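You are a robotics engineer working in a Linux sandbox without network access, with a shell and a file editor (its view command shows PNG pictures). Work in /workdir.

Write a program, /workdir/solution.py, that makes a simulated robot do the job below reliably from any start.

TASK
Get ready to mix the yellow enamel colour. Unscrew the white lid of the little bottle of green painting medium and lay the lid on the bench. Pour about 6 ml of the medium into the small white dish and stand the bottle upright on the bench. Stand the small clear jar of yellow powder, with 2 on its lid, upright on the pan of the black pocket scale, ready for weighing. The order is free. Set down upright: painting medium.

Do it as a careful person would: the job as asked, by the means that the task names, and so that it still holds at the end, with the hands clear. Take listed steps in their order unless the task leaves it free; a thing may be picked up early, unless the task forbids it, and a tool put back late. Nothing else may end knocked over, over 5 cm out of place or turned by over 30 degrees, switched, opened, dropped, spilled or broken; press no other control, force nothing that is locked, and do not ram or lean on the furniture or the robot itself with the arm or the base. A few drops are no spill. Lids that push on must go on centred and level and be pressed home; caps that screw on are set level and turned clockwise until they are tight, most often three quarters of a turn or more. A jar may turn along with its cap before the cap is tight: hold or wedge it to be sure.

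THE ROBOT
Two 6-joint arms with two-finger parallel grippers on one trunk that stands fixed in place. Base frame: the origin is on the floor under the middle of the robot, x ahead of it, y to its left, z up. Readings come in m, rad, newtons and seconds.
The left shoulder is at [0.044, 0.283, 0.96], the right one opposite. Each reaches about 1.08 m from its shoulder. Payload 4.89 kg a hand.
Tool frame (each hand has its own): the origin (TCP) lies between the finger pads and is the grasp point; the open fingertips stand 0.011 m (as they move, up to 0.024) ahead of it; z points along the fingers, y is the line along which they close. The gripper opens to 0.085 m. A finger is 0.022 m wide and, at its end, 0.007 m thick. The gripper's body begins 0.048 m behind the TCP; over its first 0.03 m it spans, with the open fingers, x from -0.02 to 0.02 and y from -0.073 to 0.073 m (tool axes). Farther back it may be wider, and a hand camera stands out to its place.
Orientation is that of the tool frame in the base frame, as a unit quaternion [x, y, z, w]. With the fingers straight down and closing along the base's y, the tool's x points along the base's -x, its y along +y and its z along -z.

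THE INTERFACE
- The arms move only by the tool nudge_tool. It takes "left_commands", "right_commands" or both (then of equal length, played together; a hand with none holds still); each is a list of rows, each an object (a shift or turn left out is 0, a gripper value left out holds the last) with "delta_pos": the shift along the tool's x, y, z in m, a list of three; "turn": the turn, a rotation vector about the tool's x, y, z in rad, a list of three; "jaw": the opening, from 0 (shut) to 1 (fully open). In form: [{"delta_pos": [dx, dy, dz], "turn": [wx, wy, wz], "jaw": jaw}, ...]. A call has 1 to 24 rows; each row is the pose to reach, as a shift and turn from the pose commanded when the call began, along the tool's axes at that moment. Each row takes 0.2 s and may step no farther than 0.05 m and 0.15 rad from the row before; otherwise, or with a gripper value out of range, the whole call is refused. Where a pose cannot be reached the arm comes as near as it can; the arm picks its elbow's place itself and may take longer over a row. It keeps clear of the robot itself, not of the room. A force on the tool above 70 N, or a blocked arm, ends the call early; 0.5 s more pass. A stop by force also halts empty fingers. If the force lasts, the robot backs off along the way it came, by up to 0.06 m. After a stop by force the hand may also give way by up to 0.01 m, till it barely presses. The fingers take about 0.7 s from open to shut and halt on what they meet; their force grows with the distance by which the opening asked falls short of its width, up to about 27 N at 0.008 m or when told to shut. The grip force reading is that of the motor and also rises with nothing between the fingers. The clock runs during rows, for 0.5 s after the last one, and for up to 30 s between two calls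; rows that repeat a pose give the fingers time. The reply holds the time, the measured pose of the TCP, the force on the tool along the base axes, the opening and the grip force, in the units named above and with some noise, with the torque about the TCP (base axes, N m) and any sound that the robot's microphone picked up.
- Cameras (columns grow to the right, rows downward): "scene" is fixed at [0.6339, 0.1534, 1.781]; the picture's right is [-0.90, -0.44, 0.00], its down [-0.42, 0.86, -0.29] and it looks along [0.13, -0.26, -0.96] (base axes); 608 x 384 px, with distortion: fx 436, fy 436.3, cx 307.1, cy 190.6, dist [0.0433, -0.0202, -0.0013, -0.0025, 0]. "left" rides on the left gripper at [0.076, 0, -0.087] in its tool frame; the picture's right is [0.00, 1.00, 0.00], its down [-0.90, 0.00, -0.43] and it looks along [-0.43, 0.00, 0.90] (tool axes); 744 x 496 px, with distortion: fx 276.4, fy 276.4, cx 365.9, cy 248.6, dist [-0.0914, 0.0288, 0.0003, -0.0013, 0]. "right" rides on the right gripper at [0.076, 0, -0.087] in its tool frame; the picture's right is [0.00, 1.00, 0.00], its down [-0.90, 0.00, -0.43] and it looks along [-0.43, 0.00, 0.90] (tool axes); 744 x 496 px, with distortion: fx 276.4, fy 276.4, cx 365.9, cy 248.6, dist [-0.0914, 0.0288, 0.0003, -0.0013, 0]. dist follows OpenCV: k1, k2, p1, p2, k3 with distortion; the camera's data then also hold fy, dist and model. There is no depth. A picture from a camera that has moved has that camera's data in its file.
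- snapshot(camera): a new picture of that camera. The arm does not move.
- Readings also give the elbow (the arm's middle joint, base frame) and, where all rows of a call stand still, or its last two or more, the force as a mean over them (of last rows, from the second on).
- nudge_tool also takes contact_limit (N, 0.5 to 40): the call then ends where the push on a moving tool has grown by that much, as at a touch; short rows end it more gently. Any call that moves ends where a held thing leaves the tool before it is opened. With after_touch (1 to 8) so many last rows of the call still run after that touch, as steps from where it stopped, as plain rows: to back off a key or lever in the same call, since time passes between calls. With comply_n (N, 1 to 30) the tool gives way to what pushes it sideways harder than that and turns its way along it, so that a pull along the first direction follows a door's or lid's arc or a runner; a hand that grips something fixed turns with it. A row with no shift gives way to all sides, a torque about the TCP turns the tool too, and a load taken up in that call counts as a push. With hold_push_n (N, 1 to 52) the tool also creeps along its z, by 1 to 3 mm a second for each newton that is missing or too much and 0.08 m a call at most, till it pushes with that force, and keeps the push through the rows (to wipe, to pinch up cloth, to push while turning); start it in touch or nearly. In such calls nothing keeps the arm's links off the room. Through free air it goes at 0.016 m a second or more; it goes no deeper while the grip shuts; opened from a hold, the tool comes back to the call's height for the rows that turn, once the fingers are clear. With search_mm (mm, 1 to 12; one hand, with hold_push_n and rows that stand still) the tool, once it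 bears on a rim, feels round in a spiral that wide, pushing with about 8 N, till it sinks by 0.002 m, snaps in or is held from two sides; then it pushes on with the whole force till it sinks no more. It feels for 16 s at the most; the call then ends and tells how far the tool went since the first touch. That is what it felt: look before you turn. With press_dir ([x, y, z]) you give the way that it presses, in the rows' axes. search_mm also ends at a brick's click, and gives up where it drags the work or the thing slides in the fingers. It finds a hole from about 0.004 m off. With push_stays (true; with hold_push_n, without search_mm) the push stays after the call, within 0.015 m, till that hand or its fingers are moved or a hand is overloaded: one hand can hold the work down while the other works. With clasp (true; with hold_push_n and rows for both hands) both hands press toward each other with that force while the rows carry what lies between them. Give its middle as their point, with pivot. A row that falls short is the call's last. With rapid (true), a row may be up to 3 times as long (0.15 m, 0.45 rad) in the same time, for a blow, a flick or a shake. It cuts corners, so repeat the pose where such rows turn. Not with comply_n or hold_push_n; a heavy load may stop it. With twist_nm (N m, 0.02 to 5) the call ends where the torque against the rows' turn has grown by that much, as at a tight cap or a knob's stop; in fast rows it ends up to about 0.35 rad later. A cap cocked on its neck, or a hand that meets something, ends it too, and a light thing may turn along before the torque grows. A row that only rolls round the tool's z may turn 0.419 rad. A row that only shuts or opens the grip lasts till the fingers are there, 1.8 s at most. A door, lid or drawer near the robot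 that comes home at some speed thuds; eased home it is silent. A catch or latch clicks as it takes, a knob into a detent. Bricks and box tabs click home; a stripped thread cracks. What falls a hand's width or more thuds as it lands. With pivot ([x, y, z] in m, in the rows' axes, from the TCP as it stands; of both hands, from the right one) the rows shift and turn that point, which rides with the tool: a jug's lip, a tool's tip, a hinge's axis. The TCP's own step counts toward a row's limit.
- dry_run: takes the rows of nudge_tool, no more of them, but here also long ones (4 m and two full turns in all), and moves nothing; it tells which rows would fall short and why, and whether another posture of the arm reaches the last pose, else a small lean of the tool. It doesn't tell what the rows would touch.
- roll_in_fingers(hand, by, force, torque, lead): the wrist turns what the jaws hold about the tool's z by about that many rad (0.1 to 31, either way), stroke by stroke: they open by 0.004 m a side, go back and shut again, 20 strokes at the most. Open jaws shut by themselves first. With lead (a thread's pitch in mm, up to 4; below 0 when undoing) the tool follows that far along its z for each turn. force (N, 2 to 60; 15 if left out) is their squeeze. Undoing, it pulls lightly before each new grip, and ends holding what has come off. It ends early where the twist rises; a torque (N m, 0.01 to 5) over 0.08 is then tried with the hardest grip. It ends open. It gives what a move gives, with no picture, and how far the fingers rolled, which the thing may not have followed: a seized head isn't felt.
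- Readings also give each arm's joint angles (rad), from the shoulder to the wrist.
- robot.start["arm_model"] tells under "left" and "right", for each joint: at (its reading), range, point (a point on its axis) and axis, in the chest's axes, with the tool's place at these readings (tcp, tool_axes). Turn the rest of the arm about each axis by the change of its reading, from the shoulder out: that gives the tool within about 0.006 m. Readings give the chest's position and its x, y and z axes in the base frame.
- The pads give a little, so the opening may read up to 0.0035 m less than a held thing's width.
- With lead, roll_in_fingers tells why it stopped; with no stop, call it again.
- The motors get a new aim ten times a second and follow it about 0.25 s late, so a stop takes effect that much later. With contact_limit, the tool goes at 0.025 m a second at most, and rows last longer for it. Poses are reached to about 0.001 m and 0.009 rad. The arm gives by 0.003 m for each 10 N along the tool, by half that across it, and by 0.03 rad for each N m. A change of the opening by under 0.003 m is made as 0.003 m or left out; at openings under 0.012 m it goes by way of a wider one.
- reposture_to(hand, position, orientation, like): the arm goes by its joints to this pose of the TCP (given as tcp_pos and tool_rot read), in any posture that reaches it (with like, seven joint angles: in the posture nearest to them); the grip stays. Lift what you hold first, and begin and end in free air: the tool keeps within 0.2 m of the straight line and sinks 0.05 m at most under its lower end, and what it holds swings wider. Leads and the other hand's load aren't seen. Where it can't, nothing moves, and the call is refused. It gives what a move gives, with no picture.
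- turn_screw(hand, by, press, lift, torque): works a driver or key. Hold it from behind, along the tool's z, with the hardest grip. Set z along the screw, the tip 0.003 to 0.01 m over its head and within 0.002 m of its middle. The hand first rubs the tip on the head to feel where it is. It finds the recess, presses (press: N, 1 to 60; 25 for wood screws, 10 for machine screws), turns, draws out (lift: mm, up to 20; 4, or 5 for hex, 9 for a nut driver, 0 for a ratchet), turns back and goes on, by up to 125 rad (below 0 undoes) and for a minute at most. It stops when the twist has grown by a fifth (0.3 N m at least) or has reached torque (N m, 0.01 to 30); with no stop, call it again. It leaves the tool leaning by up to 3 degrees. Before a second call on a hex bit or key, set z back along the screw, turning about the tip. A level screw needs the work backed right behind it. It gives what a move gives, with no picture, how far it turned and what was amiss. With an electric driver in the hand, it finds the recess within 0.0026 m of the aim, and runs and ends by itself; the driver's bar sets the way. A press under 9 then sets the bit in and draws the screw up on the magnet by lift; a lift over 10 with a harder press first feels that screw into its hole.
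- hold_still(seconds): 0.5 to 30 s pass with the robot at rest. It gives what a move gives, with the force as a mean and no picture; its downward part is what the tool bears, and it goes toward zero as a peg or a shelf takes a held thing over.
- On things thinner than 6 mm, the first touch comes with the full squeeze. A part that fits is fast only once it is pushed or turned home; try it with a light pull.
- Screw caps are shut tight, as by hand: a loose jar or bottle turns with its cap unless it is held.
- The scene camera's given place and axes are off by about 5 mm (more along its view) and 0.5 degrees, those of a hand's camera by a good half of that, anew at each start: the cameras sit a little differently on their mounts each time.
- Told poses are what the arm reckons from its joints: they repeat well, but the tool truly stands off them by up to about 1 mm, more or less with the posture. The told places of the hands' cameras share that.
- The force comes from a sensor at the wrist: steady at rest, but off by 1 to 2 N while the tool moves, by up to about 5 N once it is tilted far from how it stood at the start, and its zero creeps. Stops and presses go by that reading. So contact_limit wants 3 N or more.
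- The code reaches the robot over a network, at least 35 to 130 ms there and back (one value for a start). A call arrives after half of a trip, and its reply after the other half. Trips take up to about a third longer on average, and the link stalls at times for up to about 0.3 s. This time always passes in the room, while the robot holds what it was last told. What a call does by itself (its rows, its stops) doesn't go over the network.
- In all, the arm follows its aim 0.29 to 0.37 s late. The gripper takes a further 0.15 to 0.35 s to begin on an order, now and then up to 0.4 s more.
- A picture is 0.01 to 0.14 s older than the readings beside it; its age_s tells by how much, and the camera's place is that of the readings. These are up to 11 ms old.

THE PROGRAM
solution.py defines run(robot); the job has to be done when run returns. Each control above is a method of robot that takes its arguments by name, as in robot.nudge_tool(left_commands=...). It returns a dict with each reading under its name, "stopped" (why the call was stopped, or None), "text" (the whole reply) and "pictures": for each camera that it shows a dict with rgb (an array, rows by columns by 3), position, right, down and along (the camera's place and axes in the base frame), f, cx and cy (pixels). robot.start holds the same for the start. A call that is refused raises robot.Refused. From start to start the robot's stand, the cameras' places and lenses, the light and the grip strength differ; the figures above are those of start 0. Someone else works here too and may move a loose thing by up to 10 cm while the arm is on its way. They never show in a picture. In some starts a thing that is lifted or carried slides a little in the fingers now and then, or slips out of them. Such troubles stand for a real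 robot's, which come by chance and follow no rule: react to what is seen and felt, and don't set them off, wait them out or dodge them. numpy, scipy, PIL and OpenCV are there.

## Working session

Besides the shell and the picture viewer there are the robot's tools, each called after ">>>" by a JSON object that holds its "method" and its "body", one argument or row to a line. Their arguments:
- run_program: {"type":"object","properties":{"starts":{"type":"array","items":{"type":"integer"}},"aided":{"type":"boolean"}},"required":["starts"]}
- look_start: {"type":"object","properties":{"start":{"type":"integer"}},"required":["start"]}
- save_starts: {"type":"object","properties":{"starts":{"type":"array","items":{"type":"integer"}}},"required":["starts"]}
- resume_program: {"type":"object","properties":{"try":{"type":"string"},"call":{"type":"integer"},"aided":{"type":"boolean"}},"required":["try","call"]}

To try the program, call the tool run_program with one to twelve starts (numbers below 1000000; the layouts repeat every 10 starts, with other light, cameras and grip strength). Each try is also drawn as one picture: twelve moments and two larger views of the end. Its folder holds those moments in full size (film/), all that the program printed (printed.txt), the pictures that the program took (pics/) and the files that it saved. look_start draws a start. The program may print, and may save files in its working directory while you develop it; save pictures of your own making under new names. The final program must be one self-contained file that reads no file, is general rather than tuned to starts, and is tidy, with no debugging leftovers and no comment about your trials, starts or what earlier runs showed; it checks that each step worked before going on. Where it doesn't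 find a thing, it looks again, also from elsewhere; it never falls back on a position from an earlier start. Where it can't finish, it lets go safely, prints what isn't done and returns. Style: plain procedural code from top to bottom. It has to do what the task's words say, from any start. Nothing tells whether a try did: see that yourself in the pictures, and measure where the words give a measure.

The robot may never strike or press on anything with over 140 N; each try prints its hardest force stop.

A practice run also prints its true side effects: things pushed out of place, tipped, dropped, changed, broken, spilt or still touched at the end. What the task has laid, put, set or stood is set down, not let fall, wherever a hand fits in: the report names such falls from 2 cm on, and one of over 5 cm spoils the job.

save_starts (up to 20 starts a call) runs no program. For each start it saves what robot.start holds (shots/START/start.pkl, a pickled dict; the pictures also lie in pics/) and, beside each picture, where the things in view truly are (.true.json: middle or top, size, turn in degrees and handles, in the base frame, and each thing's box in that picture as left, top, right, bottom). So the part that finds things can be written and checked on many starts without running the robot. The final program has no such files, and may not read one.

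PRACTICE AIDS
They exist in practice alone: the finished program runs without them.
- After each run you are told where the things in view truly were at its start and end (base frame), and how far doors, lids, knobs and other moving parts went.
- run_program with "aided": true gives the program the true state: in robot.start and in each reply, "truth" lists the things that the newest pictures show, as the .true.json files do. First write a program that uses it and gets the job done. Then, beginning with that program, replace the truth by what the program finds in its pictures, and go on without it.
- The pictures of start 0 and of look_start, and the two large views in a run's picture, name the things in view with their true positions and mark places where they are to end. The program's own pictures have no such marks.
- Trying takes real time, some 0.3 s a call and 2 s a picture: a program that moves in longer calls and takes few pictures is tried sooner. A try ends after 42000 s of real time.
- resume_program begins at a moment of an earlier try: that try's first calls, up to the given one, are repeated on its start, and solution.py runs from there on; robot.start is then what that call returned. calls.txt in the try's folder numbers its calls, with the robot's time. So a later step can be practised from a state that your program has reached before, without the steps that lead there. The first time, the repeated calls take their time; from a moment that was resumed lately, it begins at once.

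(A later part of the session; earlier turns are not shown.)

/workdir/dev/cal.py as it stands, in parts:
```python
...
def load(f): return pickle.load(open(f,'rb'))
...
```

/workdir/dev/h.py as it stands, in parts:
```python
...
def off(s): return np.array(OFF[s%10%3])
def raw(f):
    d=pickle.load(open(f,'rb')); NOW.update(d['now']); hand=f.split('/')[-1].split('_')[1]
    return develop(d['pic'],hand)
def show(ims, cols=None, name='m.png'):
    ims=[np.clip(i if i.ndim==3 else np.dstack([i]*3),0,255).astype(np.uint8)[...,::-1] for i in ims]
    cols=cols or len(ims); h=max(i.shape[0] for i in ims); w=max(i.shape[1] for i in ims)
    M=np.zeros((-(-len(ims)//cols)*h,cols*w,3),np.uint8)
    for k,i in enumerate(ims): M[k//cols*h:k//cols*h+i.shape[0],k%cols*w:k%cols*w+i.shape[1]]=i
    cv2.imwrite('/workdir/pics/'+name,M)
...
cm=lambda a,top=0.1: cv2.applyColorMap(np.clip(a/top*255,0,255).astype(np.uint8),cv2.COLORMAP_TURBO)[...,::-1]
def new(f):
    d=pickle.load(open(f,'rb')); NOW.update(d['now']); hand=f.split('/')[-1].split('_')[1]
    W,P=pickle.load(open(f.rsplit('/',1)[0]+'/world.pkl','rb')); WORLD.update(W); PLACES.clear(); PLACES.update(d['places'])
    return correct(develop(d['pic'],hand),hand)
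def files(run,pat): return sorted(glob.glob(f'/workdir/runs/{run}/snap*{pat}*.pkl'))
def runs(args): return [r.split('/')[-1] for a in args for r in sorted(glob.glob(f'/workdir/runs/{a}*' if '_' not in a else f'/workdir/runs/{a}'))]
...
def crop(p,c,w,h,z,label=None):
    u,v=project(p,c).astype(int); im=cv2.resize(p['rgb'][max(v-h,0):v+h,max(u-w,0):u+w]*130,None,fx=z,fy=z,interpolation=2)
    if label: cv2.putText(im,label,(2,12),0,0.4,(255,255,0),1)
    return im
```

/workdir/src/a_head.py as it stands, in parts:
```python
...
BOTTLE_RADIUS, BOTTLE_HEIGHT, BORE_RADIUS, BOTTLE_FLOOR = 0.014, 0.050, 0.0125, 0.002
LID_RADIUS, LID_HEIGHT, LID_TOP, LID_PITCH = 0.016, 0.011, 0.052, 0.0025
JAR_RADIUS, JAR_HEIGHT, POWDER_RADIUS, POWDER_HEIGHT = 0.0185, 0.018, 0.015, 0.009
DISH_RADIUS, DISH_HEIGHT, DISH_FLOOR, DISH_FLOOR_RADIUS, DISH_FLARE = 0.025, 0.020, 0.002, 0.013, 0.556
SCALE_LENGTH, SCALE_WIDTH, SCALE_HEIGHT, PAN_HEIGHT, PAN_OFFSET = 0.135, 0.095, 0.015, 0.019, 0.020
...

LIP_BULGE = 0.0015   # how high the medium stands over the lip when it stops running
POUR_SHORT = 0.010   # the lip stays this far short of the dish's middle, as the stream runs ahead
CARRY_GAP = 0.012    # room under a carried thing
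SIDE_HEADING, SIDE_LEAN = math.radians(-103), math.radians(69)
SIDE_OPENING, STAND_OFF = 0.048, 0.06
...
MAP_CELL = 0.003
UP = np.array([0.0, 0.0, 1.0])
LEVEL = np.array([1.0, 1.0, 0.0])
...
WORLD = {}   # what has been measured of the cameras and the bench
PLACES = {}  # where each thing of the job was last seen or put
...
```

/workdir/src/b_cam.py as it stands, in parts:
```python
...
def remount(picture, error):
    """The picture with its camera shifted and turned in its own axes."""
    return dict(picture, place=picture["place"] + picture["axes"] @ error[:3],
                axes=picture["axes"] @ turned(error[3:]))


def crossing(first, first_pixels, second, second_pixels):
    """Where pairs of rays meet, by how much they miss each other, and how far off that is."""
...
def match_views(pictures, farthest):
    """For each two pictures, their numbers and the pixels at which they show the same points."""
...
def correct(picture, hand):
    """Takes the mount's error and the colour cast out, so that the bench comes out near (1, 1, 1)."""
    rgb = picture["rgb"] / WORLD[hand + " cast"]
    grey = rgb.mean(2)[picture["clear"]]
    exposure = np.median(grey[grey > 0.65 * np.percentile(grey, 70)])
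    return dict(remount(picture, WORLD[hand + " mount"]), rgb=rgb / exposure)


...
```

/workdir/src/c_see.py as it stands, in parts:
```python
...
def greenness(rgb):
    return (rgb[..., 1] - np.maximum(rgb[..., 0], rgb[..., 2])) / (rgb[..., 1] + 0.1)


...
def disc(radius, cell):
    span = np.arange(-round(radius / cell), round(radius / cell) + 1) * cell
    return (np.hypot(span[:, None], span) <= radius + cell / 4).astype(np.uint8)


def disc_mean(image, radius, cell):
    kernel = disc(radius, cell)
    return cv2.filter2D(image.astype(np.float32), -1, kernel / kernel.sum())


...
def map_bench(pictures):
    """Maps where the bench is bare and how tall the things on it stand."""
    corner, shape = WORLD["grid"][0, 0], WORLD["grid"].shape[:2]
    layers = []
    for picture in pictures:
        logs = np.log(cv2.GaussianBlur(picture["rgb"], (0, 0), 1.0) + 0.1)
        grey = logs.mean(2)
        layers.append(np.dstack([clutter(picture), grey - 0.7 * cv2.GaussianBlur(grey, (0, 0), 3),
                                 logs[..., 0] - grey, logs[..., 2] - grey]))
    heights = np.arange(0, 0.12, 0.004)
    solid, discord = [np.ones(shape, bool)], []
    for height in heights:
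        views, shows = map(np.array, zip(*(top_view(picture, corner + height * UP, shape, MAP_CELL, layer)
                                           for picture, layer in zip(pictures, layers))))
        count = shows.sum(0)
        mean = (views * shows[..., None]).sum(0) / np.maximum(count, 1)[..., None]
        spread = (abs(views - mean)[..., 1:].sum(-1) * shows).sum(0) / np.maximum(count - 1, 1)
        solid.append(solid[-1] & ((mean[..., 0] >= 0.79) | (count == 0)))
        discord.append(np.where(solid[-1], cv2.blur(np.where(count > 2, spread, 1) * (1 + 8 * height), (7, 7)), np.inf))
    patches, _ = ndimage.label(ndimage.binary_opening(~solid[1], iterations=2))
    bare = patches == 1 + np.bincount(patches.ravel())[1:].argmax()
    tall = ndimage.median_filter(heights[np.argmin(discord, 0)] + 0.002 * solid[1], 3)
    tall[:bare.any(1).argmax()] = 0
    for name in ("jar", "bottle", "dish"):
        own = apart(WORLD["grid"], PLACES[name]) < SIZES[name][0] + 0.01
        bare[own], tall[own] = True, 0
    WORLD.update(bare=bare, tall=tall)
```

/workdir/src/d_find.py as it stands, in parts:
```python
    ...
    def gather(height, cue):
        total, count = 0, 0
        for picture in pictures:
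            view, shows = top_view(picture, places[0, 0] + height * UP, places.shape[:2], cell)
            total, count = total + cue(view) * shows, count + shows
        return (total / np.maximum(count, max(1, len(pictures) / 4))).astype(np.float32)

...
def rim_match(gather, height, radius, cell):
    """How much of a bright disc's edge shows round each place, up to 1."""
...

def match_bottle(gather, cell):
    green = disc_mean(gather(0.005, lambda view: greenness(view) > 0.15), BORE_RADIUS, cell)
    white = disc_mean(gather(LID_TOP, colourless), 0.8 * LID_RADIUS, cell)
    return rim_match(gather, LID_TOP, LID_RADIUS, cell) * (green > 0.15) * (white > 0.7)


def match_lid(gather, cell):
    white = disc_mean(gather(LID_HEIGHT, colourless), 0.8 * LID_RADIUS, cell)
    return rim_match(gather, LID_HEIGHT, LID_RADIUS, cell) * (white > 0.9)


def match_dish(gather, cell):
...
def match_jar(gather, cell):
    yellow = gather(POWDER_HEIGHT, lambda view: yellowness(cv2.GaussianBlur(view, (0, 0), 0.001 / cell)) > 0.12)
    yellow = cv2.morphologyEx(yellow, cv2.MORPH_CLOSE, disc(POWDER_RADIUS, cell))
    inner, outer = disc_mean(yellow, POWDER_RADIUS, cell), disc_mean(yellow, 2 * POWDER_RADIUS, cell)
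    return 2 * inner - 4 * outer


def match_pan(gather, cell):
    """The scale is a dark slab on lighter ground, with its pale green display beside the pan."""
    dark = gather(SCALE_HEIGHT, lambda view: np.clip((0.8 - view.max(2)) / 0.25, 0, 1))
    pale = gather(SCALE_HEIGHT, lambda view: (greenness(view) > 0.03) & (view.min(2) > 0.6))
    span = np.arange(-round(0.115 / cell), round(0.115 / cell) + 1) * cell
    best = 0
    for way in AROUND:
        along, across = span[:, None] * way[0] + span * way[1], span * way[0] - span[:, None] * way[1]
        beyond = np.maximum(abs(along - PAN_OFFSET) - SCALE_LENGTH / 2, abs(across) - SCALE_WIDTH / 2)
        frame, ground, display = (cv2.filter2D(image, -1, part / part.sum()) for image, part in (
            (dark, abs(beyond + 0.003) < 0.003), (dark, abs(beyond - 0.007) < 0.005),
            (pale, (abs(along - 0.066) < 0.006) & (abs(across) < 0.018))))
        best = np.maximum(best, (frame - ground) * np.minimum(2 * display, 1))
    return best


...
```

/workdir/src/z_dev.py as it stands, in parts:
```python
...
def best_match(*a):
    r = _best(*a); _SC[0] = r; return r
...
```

View /workdir/pics/m.png

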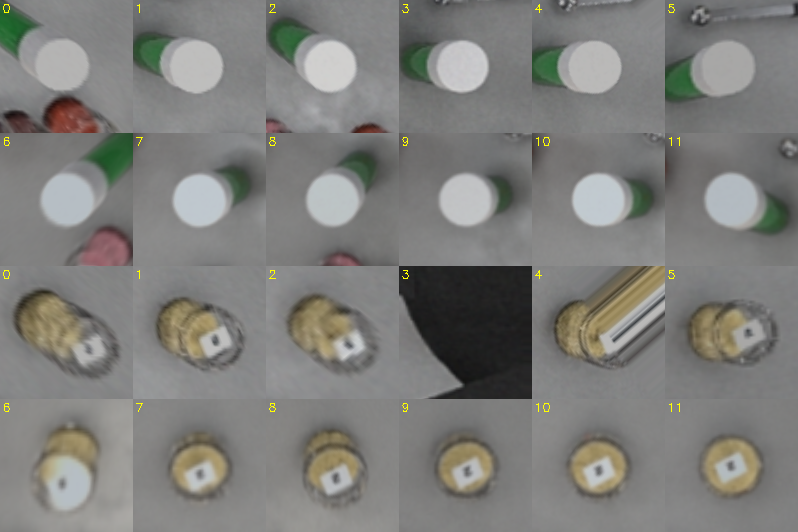

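```bash
cd /workdir; grep -h "medium bottle \[" runs/014_start8/printed.txt runs/014_start13/printed.txt runs/013_start7/printed.txt | cut -c1-220;  grep -H "yellow powder jar \[\|bottle lid \[" runs/014_start8/printed.txt runs/014_start13/printed.txt runs/013_start7/printed.txt | cut -c1-220; cat > dev/v5.py <<'E'
exec(open('/workdir/dev/h.py').read())
ims=[]
for r in ['014_start14','014_start13']:
  for f in files(r,'filllevel'):
    p=new(f); ims.append(crop(p,PLACES['bottle']+0.025*UP,80,100,2,r))
show(ims,3)
E
python3 dev/v5.py
```

```text
  TRUTH 151.3 open_bottle>take_bottle>set_opening | painting medium bottle [0.699 0.08  0.825] tilt 0 yaw -90.0 ['left'] [ 5.1  0.6 11. ]
  TRUTH 169.4 open_bottle>unscrew>set_opening | painting medium bottle [0.7   0.079 0.825] tilt 0 yaw -90.0 ['left', 'right'] [ 5.4 -0.  11.5]
  TRUTH 173.3 open_bottle>unscrew>set_opening | painting medium bottle [0.7   0.08  0.825] tilt 0 yaw -90.0 ['left'] [ 5.1  0.  10.7]
  TRUTH 177.4 open_bottle>unscrew>set_opening | painting medium bottle [0.7   0.08  0.825] tilt 0 yaw -90.0 ['left', 'right'] [ 5.1  0.1 10.7]
  TRUTH 180.0 open_bottle>unscrew>move | painting medium bottle [0.7   0.08  0.825] tilt 0 yaw -90.0 ['left'] [ 5.1  0.  10.7]
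  TRUTH 193.0 open_bottle>unscrew>set_opening | painting medium bottle [0.7   0.08  0.825] tilt 0 yaw -90.0 ['left', 'right'] [ 5.1  0.1 10.7]
  TRUTH 196.4 open_bottle>unscrew>move | painting medium bottle [0.7   0.08  0.825] tilt 0 yaw -90.0 ['left'] [ 4.8 -0.1 10.8]
  TRUTH 198.2 open_bottle>unscrew>move | painting medium bottle [0.7   0.08  0.827] tilt 0 yaw -90.0 ['left', 'right'] [ 5.3  0.3 11.1]
  TRUTH 200.4 open_bottle>unscrew>set_opening | painting medium bottle [0.7   0.079 0.827] tilt 0 yaw -90.0 ['left'] [ 5.7  0.1 11.8]
  TRUTH 204.5 open_bottle>unscrew>set_opening | painting medium bottle [0.7   0.079 0.827] tilt 0 yaw -90.0 ['left', 'right'] [ 5.7  0.1 11.8]
  TRUTH 209.1 open_bottle>unscrew>move | painting medium bottle [0.7   0.079 0.828] tilt 0 yaw -90.0 ['left'] [ 5.1  0.3 12. ]
  TRUTH 214.3 open_bottle>unscrew>set_opening | painting medium bottle [0.7   0.079 0.828] tilt 0 yaw -90.0 ['left', 'right'] [ 5.5  0.2 11.7]
  TRUTH 220.8 open_bottle>unscrew>move | painting medium bottle [0.7   0.079 0.828] tilt 0 yaw -90.0 ['left'] [ 5.5  0.1 11.7]
  TRUTH 251.9 pour_dose>pour_once>carry_bottle | painting medium bottle [ 0.797 -0.02   0.908] tilt 0 yaw -85.0 ['left'] [-8.3 -0.1 14.4]
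  TRUTH 283.6 stand_bottle>release_bottle>set_opening | painting medium bottle [0.7   0.081 0.825] tilt 0 yaw -85.0 [] 
  TRUTH 148.7 open_bottle>take_bottle>set_opening | painting medium bottle [0.75  0.03  0.825] tilt 0 yaw -90.0 ['left'] [ 4.6 -0.  13.7]
  TRUTH 247.1 pour_dose>pour_once>carry_bottle | painting medium bottle [ 0.861 -0.089  0.866] tilt 1 yaw -87.0 ['left'] [ 1.6  0.3 14. ]
  TRUTH 259.6 pour_dose>pour_once | painting medium bottle [ 0.861 -0.087  0.852] tilt 2 yaw -87.0 ['left'] [-1.2  0.6 13.1]
  TRUTH 264.5 pour_dose>pour_once>carry_bottle | painting medium bottle [0.752 0.036 0.853] tilt 1 yaw -85.0 ['left'] [-3.1 -0.  10.9]
  TRUTH 278.6 stand_bottle>release_bottle>set_opening | painting medium bottle [0.752 0.036 0.825] tilt 0 yaw -85.0 [] 
  TRUTH 124.0 open_bottle>take_bottle>set_opening | painting medium bottle [0.65  0.03  0.825] tilt 0 yaw -90.0 ['left'] [ 4.9 -0.3 13.8]
  TRUTH 242.3 pour_dose>pour_once>carry_bottle | painting medium bottle [0.662 0.021 0.837] tilt 1 yaw -85.0 ['left'] [ 2.6 -0.4 12.9]
  TRUTH 254.8 stand_bottle>release_bottle>set_opening | painting medium bottle [0.65  0.031 0.825] tilt 0 yaw -85.0 [] 
runs/014_start8/printed.txt:  TRUTH 77.2 jar_onto_pan>take_from_above>set_opening | yellow powder jar [0.781 0.217 0.809] tilt 0 yaw -90.0 ['left'] [-3.6 -0.7 16.8]
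runs/014_start8/printed.txt:  TRUTH 89.9 jar_onto_pan>put_from_above>set_opening | yellow powder jar [ 0.785 -0.003  0.809] tilt 0 yaw -115.0 [] 
runs/014_start8/printed.txt:  TRUTH 112.7 jar_onto_pan>take_from_above>set_opening | yellow powder jar [ 0.785 -0.004  0.809] tilt 0 yaw -115.0 ['right'] [-5.5 -0.1 16.9]
runs/014_start8/printed.txt:  TRUTH 122.9 jar_onto_pan>put_from_above>set_opening | yellow powder jar [ 0.684 -0.279  0.828] tilt 0 yaw -86.0 [] 
runs/014_start8/printed.txt:  TRUTH 222.9 open_bottle>move | painting medium bottle lid [0.696 0.049 0.871] tilt 0 yaw -51.0 ['right'] [-0.5  0.2 14.7]
runs/014_start8/printed.txt:  TRUTH 235.5 open_bottle>put_from_above>set_opening | painting medium bottle lid [ 0.721 -0.099  0.805] tilt 0 yaw -168.0 [] 
runs/014_start13/printed.txt:  TRUTH 75.3 jar_onto_pan>take_from_above>set_opening | yellow powder jar [0.831 0.167 0.809] tilt 0 yaw -90.0 ['left'] [-1.2 -0.6 18.1]
runs/014_start13/printed.txt:  TRUTH 86.4 jar_onto_pan>put_from_above>set_opening | yellow powder jar [ 0.808 -0.036  0.809] tilt 0 yaw -81.0 [] 
runs/014_start13/printed.txt:  TRUTH 109.3 jar_onto_pan>take_from_above>set_opening | yellow powder jar [ 0.808 -0.036  0.809] tilt 0 yaw -81.0 ['right'] [-3.2  0.2 17.9]
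runs/014_start13/printed.txt:  TRUTH 119.9 jar_onto_pan>put_from_above>set_opening | yellow powder jar [ 0.733 -0.33   0.828] tilt 0 yaw -96.0 [] 
runs/014_start13/printed.txt:  TRUTH 218.3 open_bottle>move | painting medium bottle lid [0.748 0.001 0.871] tilt 0 yaw -49.0 ['right'] [ 1.3 -0.4 15.7]
runs/014_start13/printed.txt:  TRUTH 231.0 open_bottle>put_from_above>set_opening | painting medium bottle lid [ 0.77  -0.154  0.805] tilt 0 yaw -163.0 [] 
runs/013_start7/printed.txt:  TRUTH 80.7 jar_onto_pan>take_from_above>set_opening | yellow powder jar [0.731 0.167 0.809] tilt 0 yaw -90.0 ['right'] [-2.9 -0.6 17.2]
runs/013_start7/printed.txt:  TRUTH 95.5 jar_onto_pan>put_from_above>set_opening | yellow powder jar [ 0.633 -0.331  0.828] tilt 0 yaw -81.0 [] 
runs/013_start7/printed.txt:  TRUTH 124.0 open_bottle>take_bottle>set_opening | painting medium bottle lid [0.65  0.03  0.846] tilt 0 yaw -90.0 ['left'] [24.5 -0.1  6.2]
runs/013_start7/printed.txt:  TRUTH 134.3 open_bottle>unscrew>set_opening | painting medium bottle lid [0.65  0.03  0.846] tilt 0 yaw -90.0 ['left', 'right'] [24.5 -0.1  6.2]
runs/013_start7/printed.txt:  TRUTH 138.1 open_bottle>unscrew>set_opening | painting medium bottle lid [0.65  0.03  0.847] tilt 0 yaw -33.0 ['left'] [25.4 -0.1  5.9]
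runs/013_start7/printed.txt:  TRUTH 142.1 open_bottle>unscrew>set_opening | painting medium bottle lid [0.65  0.03  0.847] tilt 0 yaw -33.0 ['left', 'right'] [25.4 -0.2  6. ]
runs/013_start7/printed.txt:  TRUTH 146.0 open_bottle>unscrew>set_opening | painting medium bottle lid [0.65  0.03  0.847] tilt 0 yaw 24.0 ['left'] [25.4 -0.1  5.9]
runs/013_start7/printed.txt:  TRUTH 149.8 open_bottle>unscrew>set_opening | painting medium bottle lid [0.65  0.03  0.847] tilt 0 yaw 24.0 ['left', 'right'] [25.5 -0.4  6.1]
runs/013_start7/printed.txt:  TRUTH 153.6 open_bottle>unscrew>set_opening | painting medium bottle lid [0.65  0.03  0.847] tilt 0 yaw 81.0 ['left'] [25.4 -0.1  5.8]
runs/013_start7/printed.txt:  TRUTH 157.7 open_bottle>unscrew>set_opening | painting medium bottle lid [0.65  0.03  0.847] tilt 0 yaw 81.0 ['left', 'right'] [25.5 -0.4  6.1]
runs/013_start7/printed.txt:  TRUTH 162.1 open_bottle>unscrew>set_opening | painting medium bottle lid [0.65  0.03  0.848] tilt 0 yaw 138.0 ['left'] [26.4 -0.1  5.5]
runs/013_start7/printed.txt:  TRUTH 166.2 open_bottle>unscrew>set_opening | painting medium bottle lid [0.65  0.03  0.848] tilt 0 yaw 138.0 ['left', 'right'] [26.4 -0.2  5.6]
runs/013_start7/printed.txt:  TRUTH 171.8 open_bottle>unscrew>set_opening | painting medium bottle lid [0.651 0.03  0.849] tilt 0 yaw -164.0 ['left'] [26.2 -0.2  5.2]
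runs/013_start7/printed.txt:  TRUTH 175.8 open_bottle>unscrew>set_opening | painting medium bottle lid [0.65  0.03  0.849] tilt 0 yaw -164.0 ['left', 'right'] [26.5  0.4  5.5]
runs/013_start7/printed.txt:  TRUTH 182.0 open_bottle>unscrew>set_opening | painting medium bottle lid [0.65  0.03  0.851] tilt 0 yaw -107.0 ['left'] [27.   0.6  5.1]
runs/013_start7/printed.txt:  TRUTH 185.8 open_bottle>unscrew>set_opening | painting medium bottle lid [0.65  0.03  0.851] tilt 0 yaw -107.0 ['left', 'right'] [27.2  0.1  5.4]
runs/013_start7/printed.txt:  TRUTH 191.9 open_bottle>unscrew>move | painting medium bottle lid [0.65  0.029 0.861] tilt 0 yaw -50.0 ['left', 'right'] [36.6  0.5  2.5]
runs/013_start7/printed.txt:  TRUTH 192.8 open_bottle>move | painting medium bottle lid [0.65  0.03  0.869] tilt 0 yaw -50.0 ['right'] [ 1.9 -0.1 16.8]
runs/013_start7/printed.txt:  TRUTH 206.9 open_bottle>put_from_above>set_opening | painting medium bottle lid [ 0.662 -0.135  0.805] tilt 0 yaw -164.0 [] 
```

View /workdir/pics/m.png

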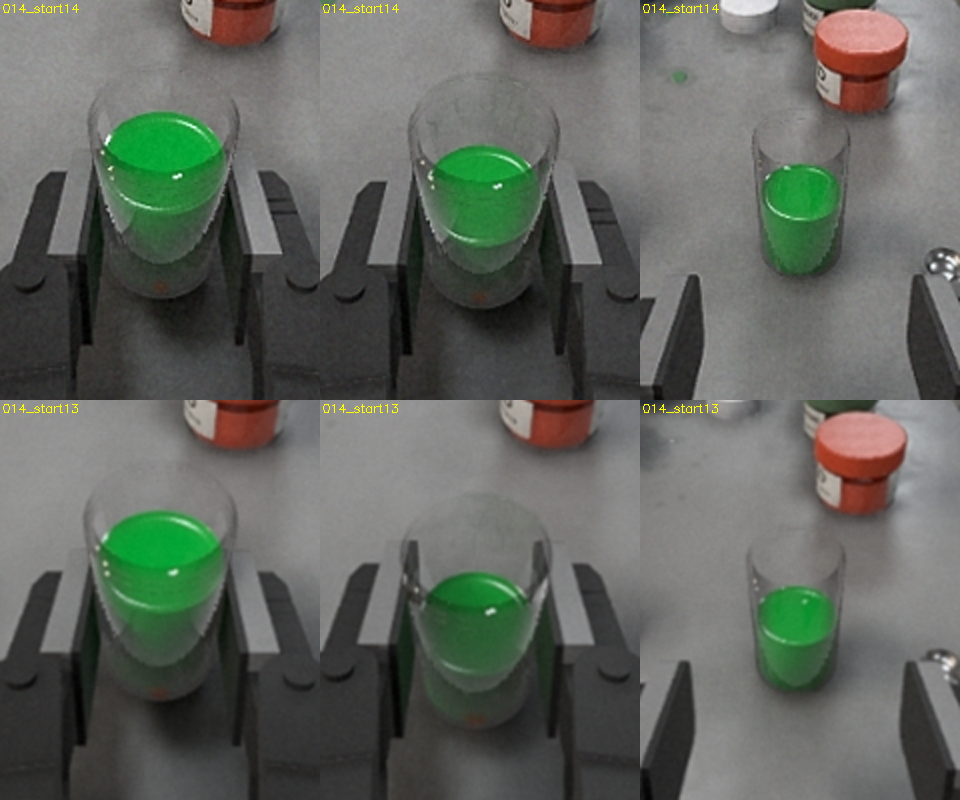

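```bash
cd /workdir; cat > dev/v6.py <<'E'
exec(open('/workdir/dev/h.py').read())
def joint(pictures, hands, prior=(0.01,0.02)):
    pairs = match_views(pictures, 0.55)
    def crossings(error):
        views = [remount(p, error[6*h:6*h+6]) for p,h in zip(pictures,hands)]
        return [crossing(views[i], here, views[j], there) for i, here, j, there in pairs]
    def misses(error):
        pixels = [miss / np.hypot(*depths) * pictures[0]["lens"][0, 0] for _, miss, depths in crossings(error)]
        return np.concatenate(pixels + [error / np.tile(np.repeat(prior,3),2)])
    error = np.zeros(12)
    for slack in (2.0, 0.3):
        error = least_squares(misses, error, loss="cauchy", f_scale=slack, x_scale=0.003).x
    points = np.vstack([found[0] for found in crossings(error)])
    return error, points[abs(misses(error)[:-12]) < 0.5], sum(len(p[1]) for p in pairs if hands[p[0]]!=hands[p[2]])
R={}
for r in runs(['013','014']):
    s=int(r.split('start')[1])
    W,P=pickle.load(open(f'/workdir/runs/{r}/world.pkl','rb')); WORLD.update(W)
    views=[raw(f) for f in files(r,'_survey')[:12]]; hands=[0]*6+[1]*6
    t=time.time(); e,pts,nx=joint(views,hands); t=time.time()-t
    out=f"{r} cross={nx} t={t:.1f} z15={np.percentile(pts[:,2],15):.4f}"
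    for tag,E in (('sep',np.r_[W['right mount'],W['left mount']]),('joint',e)):
        WORLD['right mount'],WORLD['left mount']=E[:6],E[6:]
        errs=[]
        for v,h in zip(views,hands):
            p=correct(v,['right','left'][h])
            for n,c in (('bottle',[0.65,0.03,0.8]),('dish',[0.75,-0.11,0.8])):
                sc,pl=best_match(n,[p],c+off(s),0.008,0.0005)
                if sc>0.7: errs.append((pl-c-off(s))[:2]*1000)
        errs=np.array(errs); R.setdefault(tag,[]).append(np.sqrt((errs**2).sum(1).mean()))
        out+=f" | {tag} mean {errs.mean(0).round(1)} sd {errs.std(0).round(1)}"
    print(out)
print({k:np.mean(v) for k,v in R.items()})
E
python3 dev/v6.py
```

```text
013_start5 cross=573 t=3.5 z15=0.8009 | sep mean [1.6 0.6] sd [0.4 0.7] | joint mean [1.7 0.4] sd [0.3 0.8]
013_start6 cross=500 t=3.2 z15=0.8010 | sep mean [ 0.3 -0.8] sd [0.6 0.6] | joint mean [ 0.3 -1. ] sd [0.4 0.7]
013_start7 cross=551 t=3.1 z15=0.8007 | sep mean [-0.1  0.7] sd [0.5 0.4] | joint mean [0.3 0.5] sd [0.3 0.8]
014_start10 cross=512 t=3.3 z15=0.8009 | sep mean [-1.9 -0.6] sd [0.6 0.6] | joint mean [-1.5 -0.5] sd [0.4 0.5]
014_start11 cross=642 t=3.4 z15=0.8000 | sep mean [0.4 0.4] sd [0.4 0.3] | joint mean [0.4 0.1] sd [0.4 0.2]
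014_start12 cross=493 t=2.6 z15=0.8009 | sep mean [ 0.6 -0.8] sd [0.5 0.6] | joint mean [ 0.8 -0.9] sd [0.4 0.5]
014_start13 cross=570 t=2.9 z15=0.8019 | sep mean [1.1 0.2] sd [0.5 0.4] | joint mean [1.2 0. ] sd [0.3 0.4]
014_start14 cross=629 t=3.3 z15=0.8005 | sep mean [ 0.8 -1.7] sd [0.5 0.6] | joint mean [ 0.8 -1.8] sd [0.5 0.7]
014_start15 cross=434 t=3.1 z15=0.8001 | sep mean [-1.  -0.9] sd [0.5 0.4] | joint mean [-1.  -0.4] sd [0.4 0.4]
014_start8 cross=599 t=3.5 z15=0.7990 | sep mean [-1.2 -0.1] sd [0.5 0.9] | joint mean [-1.1  0.3] sd [0.4 0.8]
014_start9 cross=452 t=3.5 z15=0.8010 | sep mean [-0.2 -1. ] sd [0.3 0.8] | joint mean [-0.2 -0.8] sd [0.3 0.8]
{'sep': np.float64(1.4471619482478288), 'joint': np.float64(1.388839446170403)}
```

```bash
cd /workdir; cat > dev/v7.py <<'E'
exec(open('/workdir/dev/h.py').read())
ims=[]
for r in ['014_start8','014_start10','014_start13','014_start15']:
    W,P=pickle.load(open(f'/workdir/runs/{r}/world.pkl','rb'))
    t=W['tall']
    for tt in (t, ndimage.grey_opening(t,size=5)):
        im=cm(tt).copy(); im[(~W['bare'])&(tt<0.003)]=(90,90,90); ims.append(cv2.resize(im[30:200,20:300],None,fx=1.7,fy=1.7,interpolation=0))
show(ims,2)
E
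python3 dev/v7.py
```

```text
(no output)
```

View /workdir/pics/m.png

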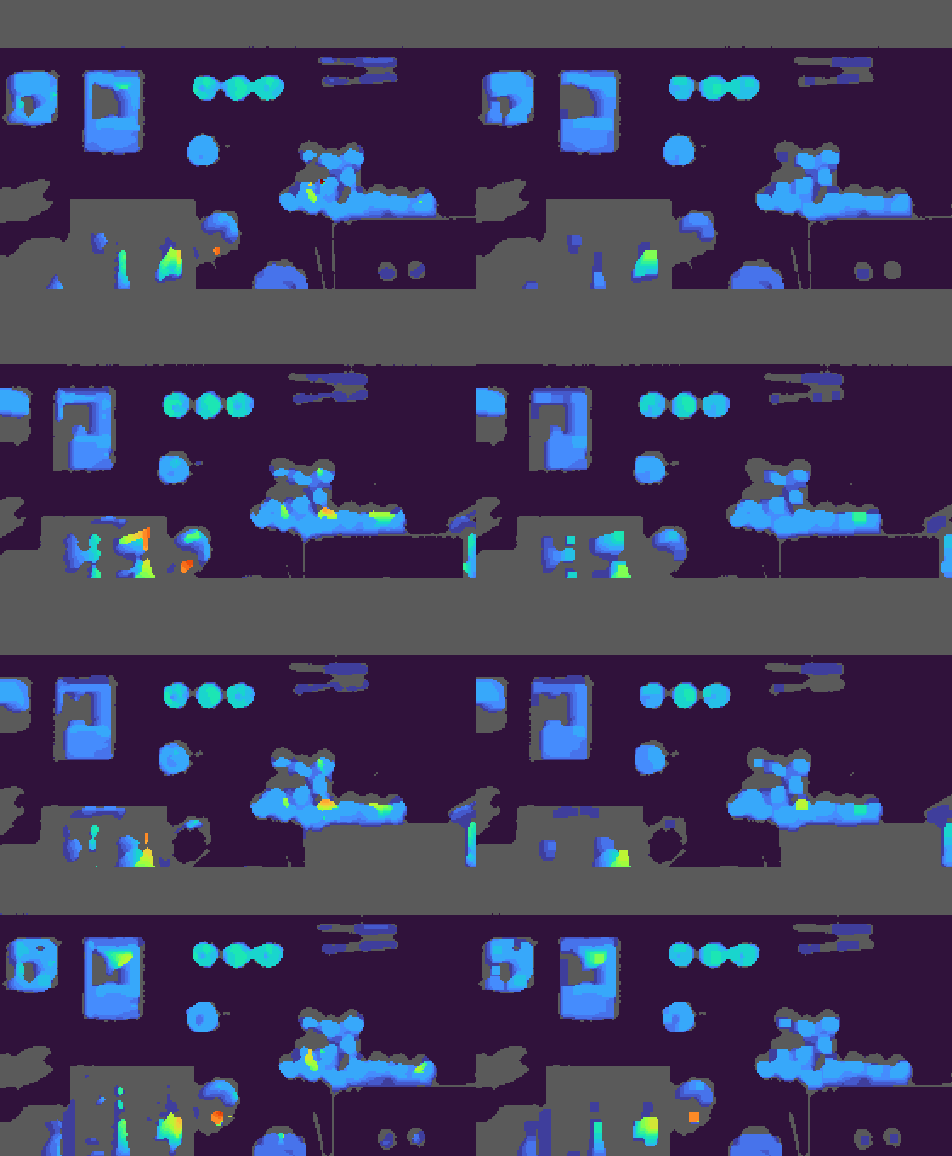

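```bash
cd /workdir; cat > dev/v8.py <<'E'
exec(open('/workdir/dev/h.py').read())
data=[]
for r in runs(['013','014']):
    s=int(r.split('start')[1])
    fs=files(r,'takefromabove')[:2]
    for f in fs: data.append((new(f),np.array([0.731,0.167,0.8])+off(s),'still' in f))
for H,Rr in ((0.009,0.015),(0.006,0.015),(0.004,0.015),(0.006,0.016),(0.005,0.0165),(0.003,0.016)):
    POWDER_HEIGHT,POWDER_RADIUS=H,Rr
    for st in (False,True):
        E=[]
        for p,c,still in data:
            if still!=st: continue
            sc,pl=best_match('jar',[p],c,0.01,0.0005); u=(c-p['place'])*LEVEL; u/=np.linalg.norm(u)
            E.append([sc,(pl-c)@u*1000,np.cross(u,pl-c)[2]*1000])
        E=np.array(E); print(H,Rr,st,E.mean(0).round(2),E.std(0).round(2),E[:,0].min().round(2))
E
python3 dev/v8.py
```

```text
0.009 0.015 False [ 0.8  -0.16  0.2 ] [0.05 1.54 0.71] 0.7
0.009 0.015 True [ 0.72 -2.81  0.11] [0.03 1.12 0.65] 0.7
0.006 0.015 False [0.79 1.19 0.27] [0.05 1.68 0.78] 0.7
0.006 0.015 True [ 0.71 -1.41  0.01] [0.03 1.21 0.81] 0.68
0.004 0.015 False [0.78 1.95 0.26] [0.05 1.79 0.71] 0.7
0.004 0.015 True [ 0.7  -0.56  0.12] [0.02 1.28 0.79] 0.68
0.006 0.016 False [ 0.81  0.91 -0.15] [0.06 1.41 0.76] 0.69
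0.006 0.016 True [ 0.73 -0.86 -0.09] [0.03 0.96 0.81] 0.7
0.005 0.0165 False [ 0.8   1.06 -0.2 ] [0.05 1.29 0.89] 0.67
0.005 0.0165 True [ 0.74 -0.16  0.06] [0.03 0.93 0.81] 0.71
0.003 0.016 False [ 0.81  2.37 -0.08] [0.05 1.48 0.8 ] 0.69
0.003 0.016 True [ 0.73  0.54 -0.04] [0.03 1.02 0.76] 0.7
```

```bash
cd /workdir; cp -r src dev/src_v1; python3 - <<'E'
import re
def sub(f, old, new):
    s=open('src/'+f).read(); assert s.count(old)==1,(f,old,s.count(old)); open('src/'+f,'w').write(s.replace(old,new))
def cut(f, start, end, new):
    s=open('src/'+f).read(); i=s.index(start); j=s.index(end,i) if end else len(s); open('src/'+f,'w').write(s[:i]+new+s[j:])
sub('a_head.py','JAR_RADIUS, JAR_HEIGHT, POWDER_RADIUS, POWDER_HEIGHT = 0.0185, 0.018, 0.015, 0.009','JAR_RADIUS, JAR_HEIGHT, POWDER_RADIUS, POWDER_MIDDLE = 0.0185, 0.018, 0.0165, 0.005')
cut('a_head.py','LIP_BULGE =','SIDE_HEADING','''POUR_HEAD = 0.0027   # how high the medium still stands over the lip when the bottle is tipped back
POUR_SHORT = 0.008   # the lip stays this far short of the dish's middle, as the stream runs ahead
POUR_ROWS = 4        # how long the bottle stays tipped
POUR_GAP = 0.0045    # room under the tipped bottle
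CARRY_GAP = 0.012    # room under a carried thing
''')
sub('d_find.py','gather(POWDER_HEIGHT,','gather(POWDER_MIDDLE,')
cut('c_see.py','    tall = ndimage.median_filter','    for name in','''    tall = ndimage.median_filter(heights[np.argmin(discord, 0)] + 0.002 * solid[1], 3)
    # Narrow peaks are mismatches, and the clear walls of a jar show no height of their own.
    tall = np.maximum(ndimage.grey_opening(tall, size=7), np.minimum(tall, JAR_HEIGHT))
    tall = cv2.dilate(tall, disc(0.015, MAP_CELL)) * ~bare * bare.any(1)[:, None]
''')
cut('d_find.py','def match_bottle','def match_lid','''def match_bottle(gather, cell):
    """A white lid over a green foot; once the lid is off, a green column with nothing green round it."""
    foot, waist = (gather(height, lambda view: greenness(view) > 0.15) for height in (0.003, 0.024))
    if "lid" in PLACES:
        inner, outer = (disc_mean(foot * waist, size * BORE_RADIUS, cell) for size in (1, 2))
        return 2 * inner - 4 * outer
    white = disc_mean(gather(LID_TOP, colourless), 0.8 * LID_RADIUS, cell)
    return rim_match(gather, LID_TOP, LID_RADIUS, cell) * (disc_mean(foot, BORE_RADIUS, cell) > 0.15) * (white > 0.7)


''')
sub('d_find.py','pale = gather(SCALE_HEIGHT, lambda view: (greenness(view) > 0.03) & (view.min(2) > 0.6))','pale = 0.4 + gather(SCALE_HEIGHT, lambda view: ((greenness(view) > 0.03) & (view.min(2) > 0.6)) - 0.4)')
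E
cat > dev/v8.py <<'E'
exec(open('/workdir/dev/h.py').read())
for r in runs(['013','014']):
    s=int(r.split('start')[1]); out=r
    for f in files(r,'standbottle')+files(r,'right_pourdose'):
        p=new(f); c=np.array([0.65,0.03,0.8])+off(s)
        sc,pl=best_match('bottle',[p],c,0.012,0.0005); sc2,pl2=best_match('bottle',[p],c,0.18,0.002); out+=f' | {sc:.2f} {((pl-c)[:2]*1000).round(1)} wide {sc2:.2f} {((pl2-c)[:2]*1000).round()}'
    print(out); out='      pan'
    for f in files(r,'jarontopan-mustfind'):
        p=new(f); c=np.array([0.635,-0.33,0.8])+off(s)
        sc,pl=best_match('pan',[p],c,0.05,0.002); out+=f' | {sc:.2f} {((pl-c)[:2]*1000).round(1)}'
    print(out)
E
python3 dev/v8.py
```

```text
013_start5 | 0.68 [ 1.5 -2. ] wide 0.65 [2. 0.] | 0.23 [1.  1.5] wide 0.25 [-2. 20.] | 0.62 [0. 4.] wide 0.64 [  98. -140.]
      pan | 0.60 [-4.  0.] | 0.55 [-4.  0.] | 0.61 [-6.  2.]
013_start6 | 0.74 [-0.5 -4. ] wide 0.72 [ 0. -4.] | 0.26 [ 0.  -1.5] wide 0.25 [-2. 16.] | 0.68 [ 0.5 -0.5] wide 0.68 [  98. -142.]
      pan | 0.49 [-2. -2.] | 0.73 [-4.  0.] | 0.43 [-2. -2.] | 0.68 [-4.  0.] | 0.57 [-6.  0.]
013_start7 | 0.77 [ 0.5 -1. ] wide 0.72 [ 0. -2.] | 0.25 [0.  1.5] wide 0.24 [-2. 20.] | 0.60 [-1.5  7. ] wide 0.71 [  98. -140.]
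      pan | 0.53 [-6.  0.] | 0.41 [-4.  0.] | 0.64 [-6.  2.] | 0.50 [-6.  0.]
014_start10 | 0.68 [-1.  -4.5] wide 0.62 [-2. -6.] | 0.27 [-2.5 -1. ] wide 0.28 [-4. 16.] | 0.64 [-2.  1.] wide 0.63 [-2.  2.]
      pan | 0.66 [-8.  0.] | 0.59 [-8.  0.] | 0.66 [-8.  0.]
014_start11 | 0.69 [ 0.5 -4. ] wide 0.68 [ 0. -4.] | 0.26 [-0.5  2. ] wide 0.30 [-2. 20.] | 0.62 [0. 2.] wide 0.71 [  98. -140.]
      pan | 0.61 [-6.  0.] | 0.51 [-4.  0.] | 0.60 [-6.  0.]
014_start12 | 0.83 [ 0.5 -0.5] wide 0.81 [0. 0.] | 0.26 [0.  0.5] wide 0.28 [-2. 18.] | 0.70 [-0.5  0.5] wide 0.67 [0. 0.]
      pan | 0.66 [-4.  0.] | 0.56 [-4.  0.] | 0.68 [-4.  0.]
014_start13 | 0.83 [2.5 5.5] wide 0.81 [2. 6.] | 0.25 [0.5 2. ] wide 0.23 [-2. 20.] | 0.77 [1. 8.] wide 0.74 [2. 8.]
      pan | 0.32 [0. 0.] | 0.75 [-4.  0.] | 0.20 [0. 0.] | 0.67 [-4.  0.] | 0.55 [-4.  0.]
014_start14 | 0.66 [ 0.  -4.5] wide 0.67 [ 0. -4.] | 0.25 [ 0.5 -1.5] wide 0.25 [-2. 18.] | 0.60 [ 0.  -0.5] wide 0.70 [  98. -142.]
      pan | 0.59 [-2. -2.] | 0.23 [-2. -2.] | 0.66 [-4. -2.] | 0.59 [-6. -2.]
014_start15 | 0.72 [-1.  -2.5] wide 0.69 [-2. -4.] | 0.26 [-2.  -0.5] wide 0.28 [-4. 18.] | 0.69 [-2.5 -2. ] wide 0.66 [-2.  0.]
      pan | 0.63 [-4.  0.] | 0.46 [-4.  0.] | 0.67 [-8.  0.]
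014_start8 | 0.77 [0. 0.] wide 0.73 [0. 0.] | 0.24 [-2.  0.] wide 0.28 [-4. 18.] | 0.73 [-1.5  2. ] wide 0.68 [-2.  2.]
      pan | 0.64 [-6.  0.] | 0.32 [-4.  0.] | 0.69 [-4.  0.] | 0.64 [-8.  0.]
014_start9
      pan
```

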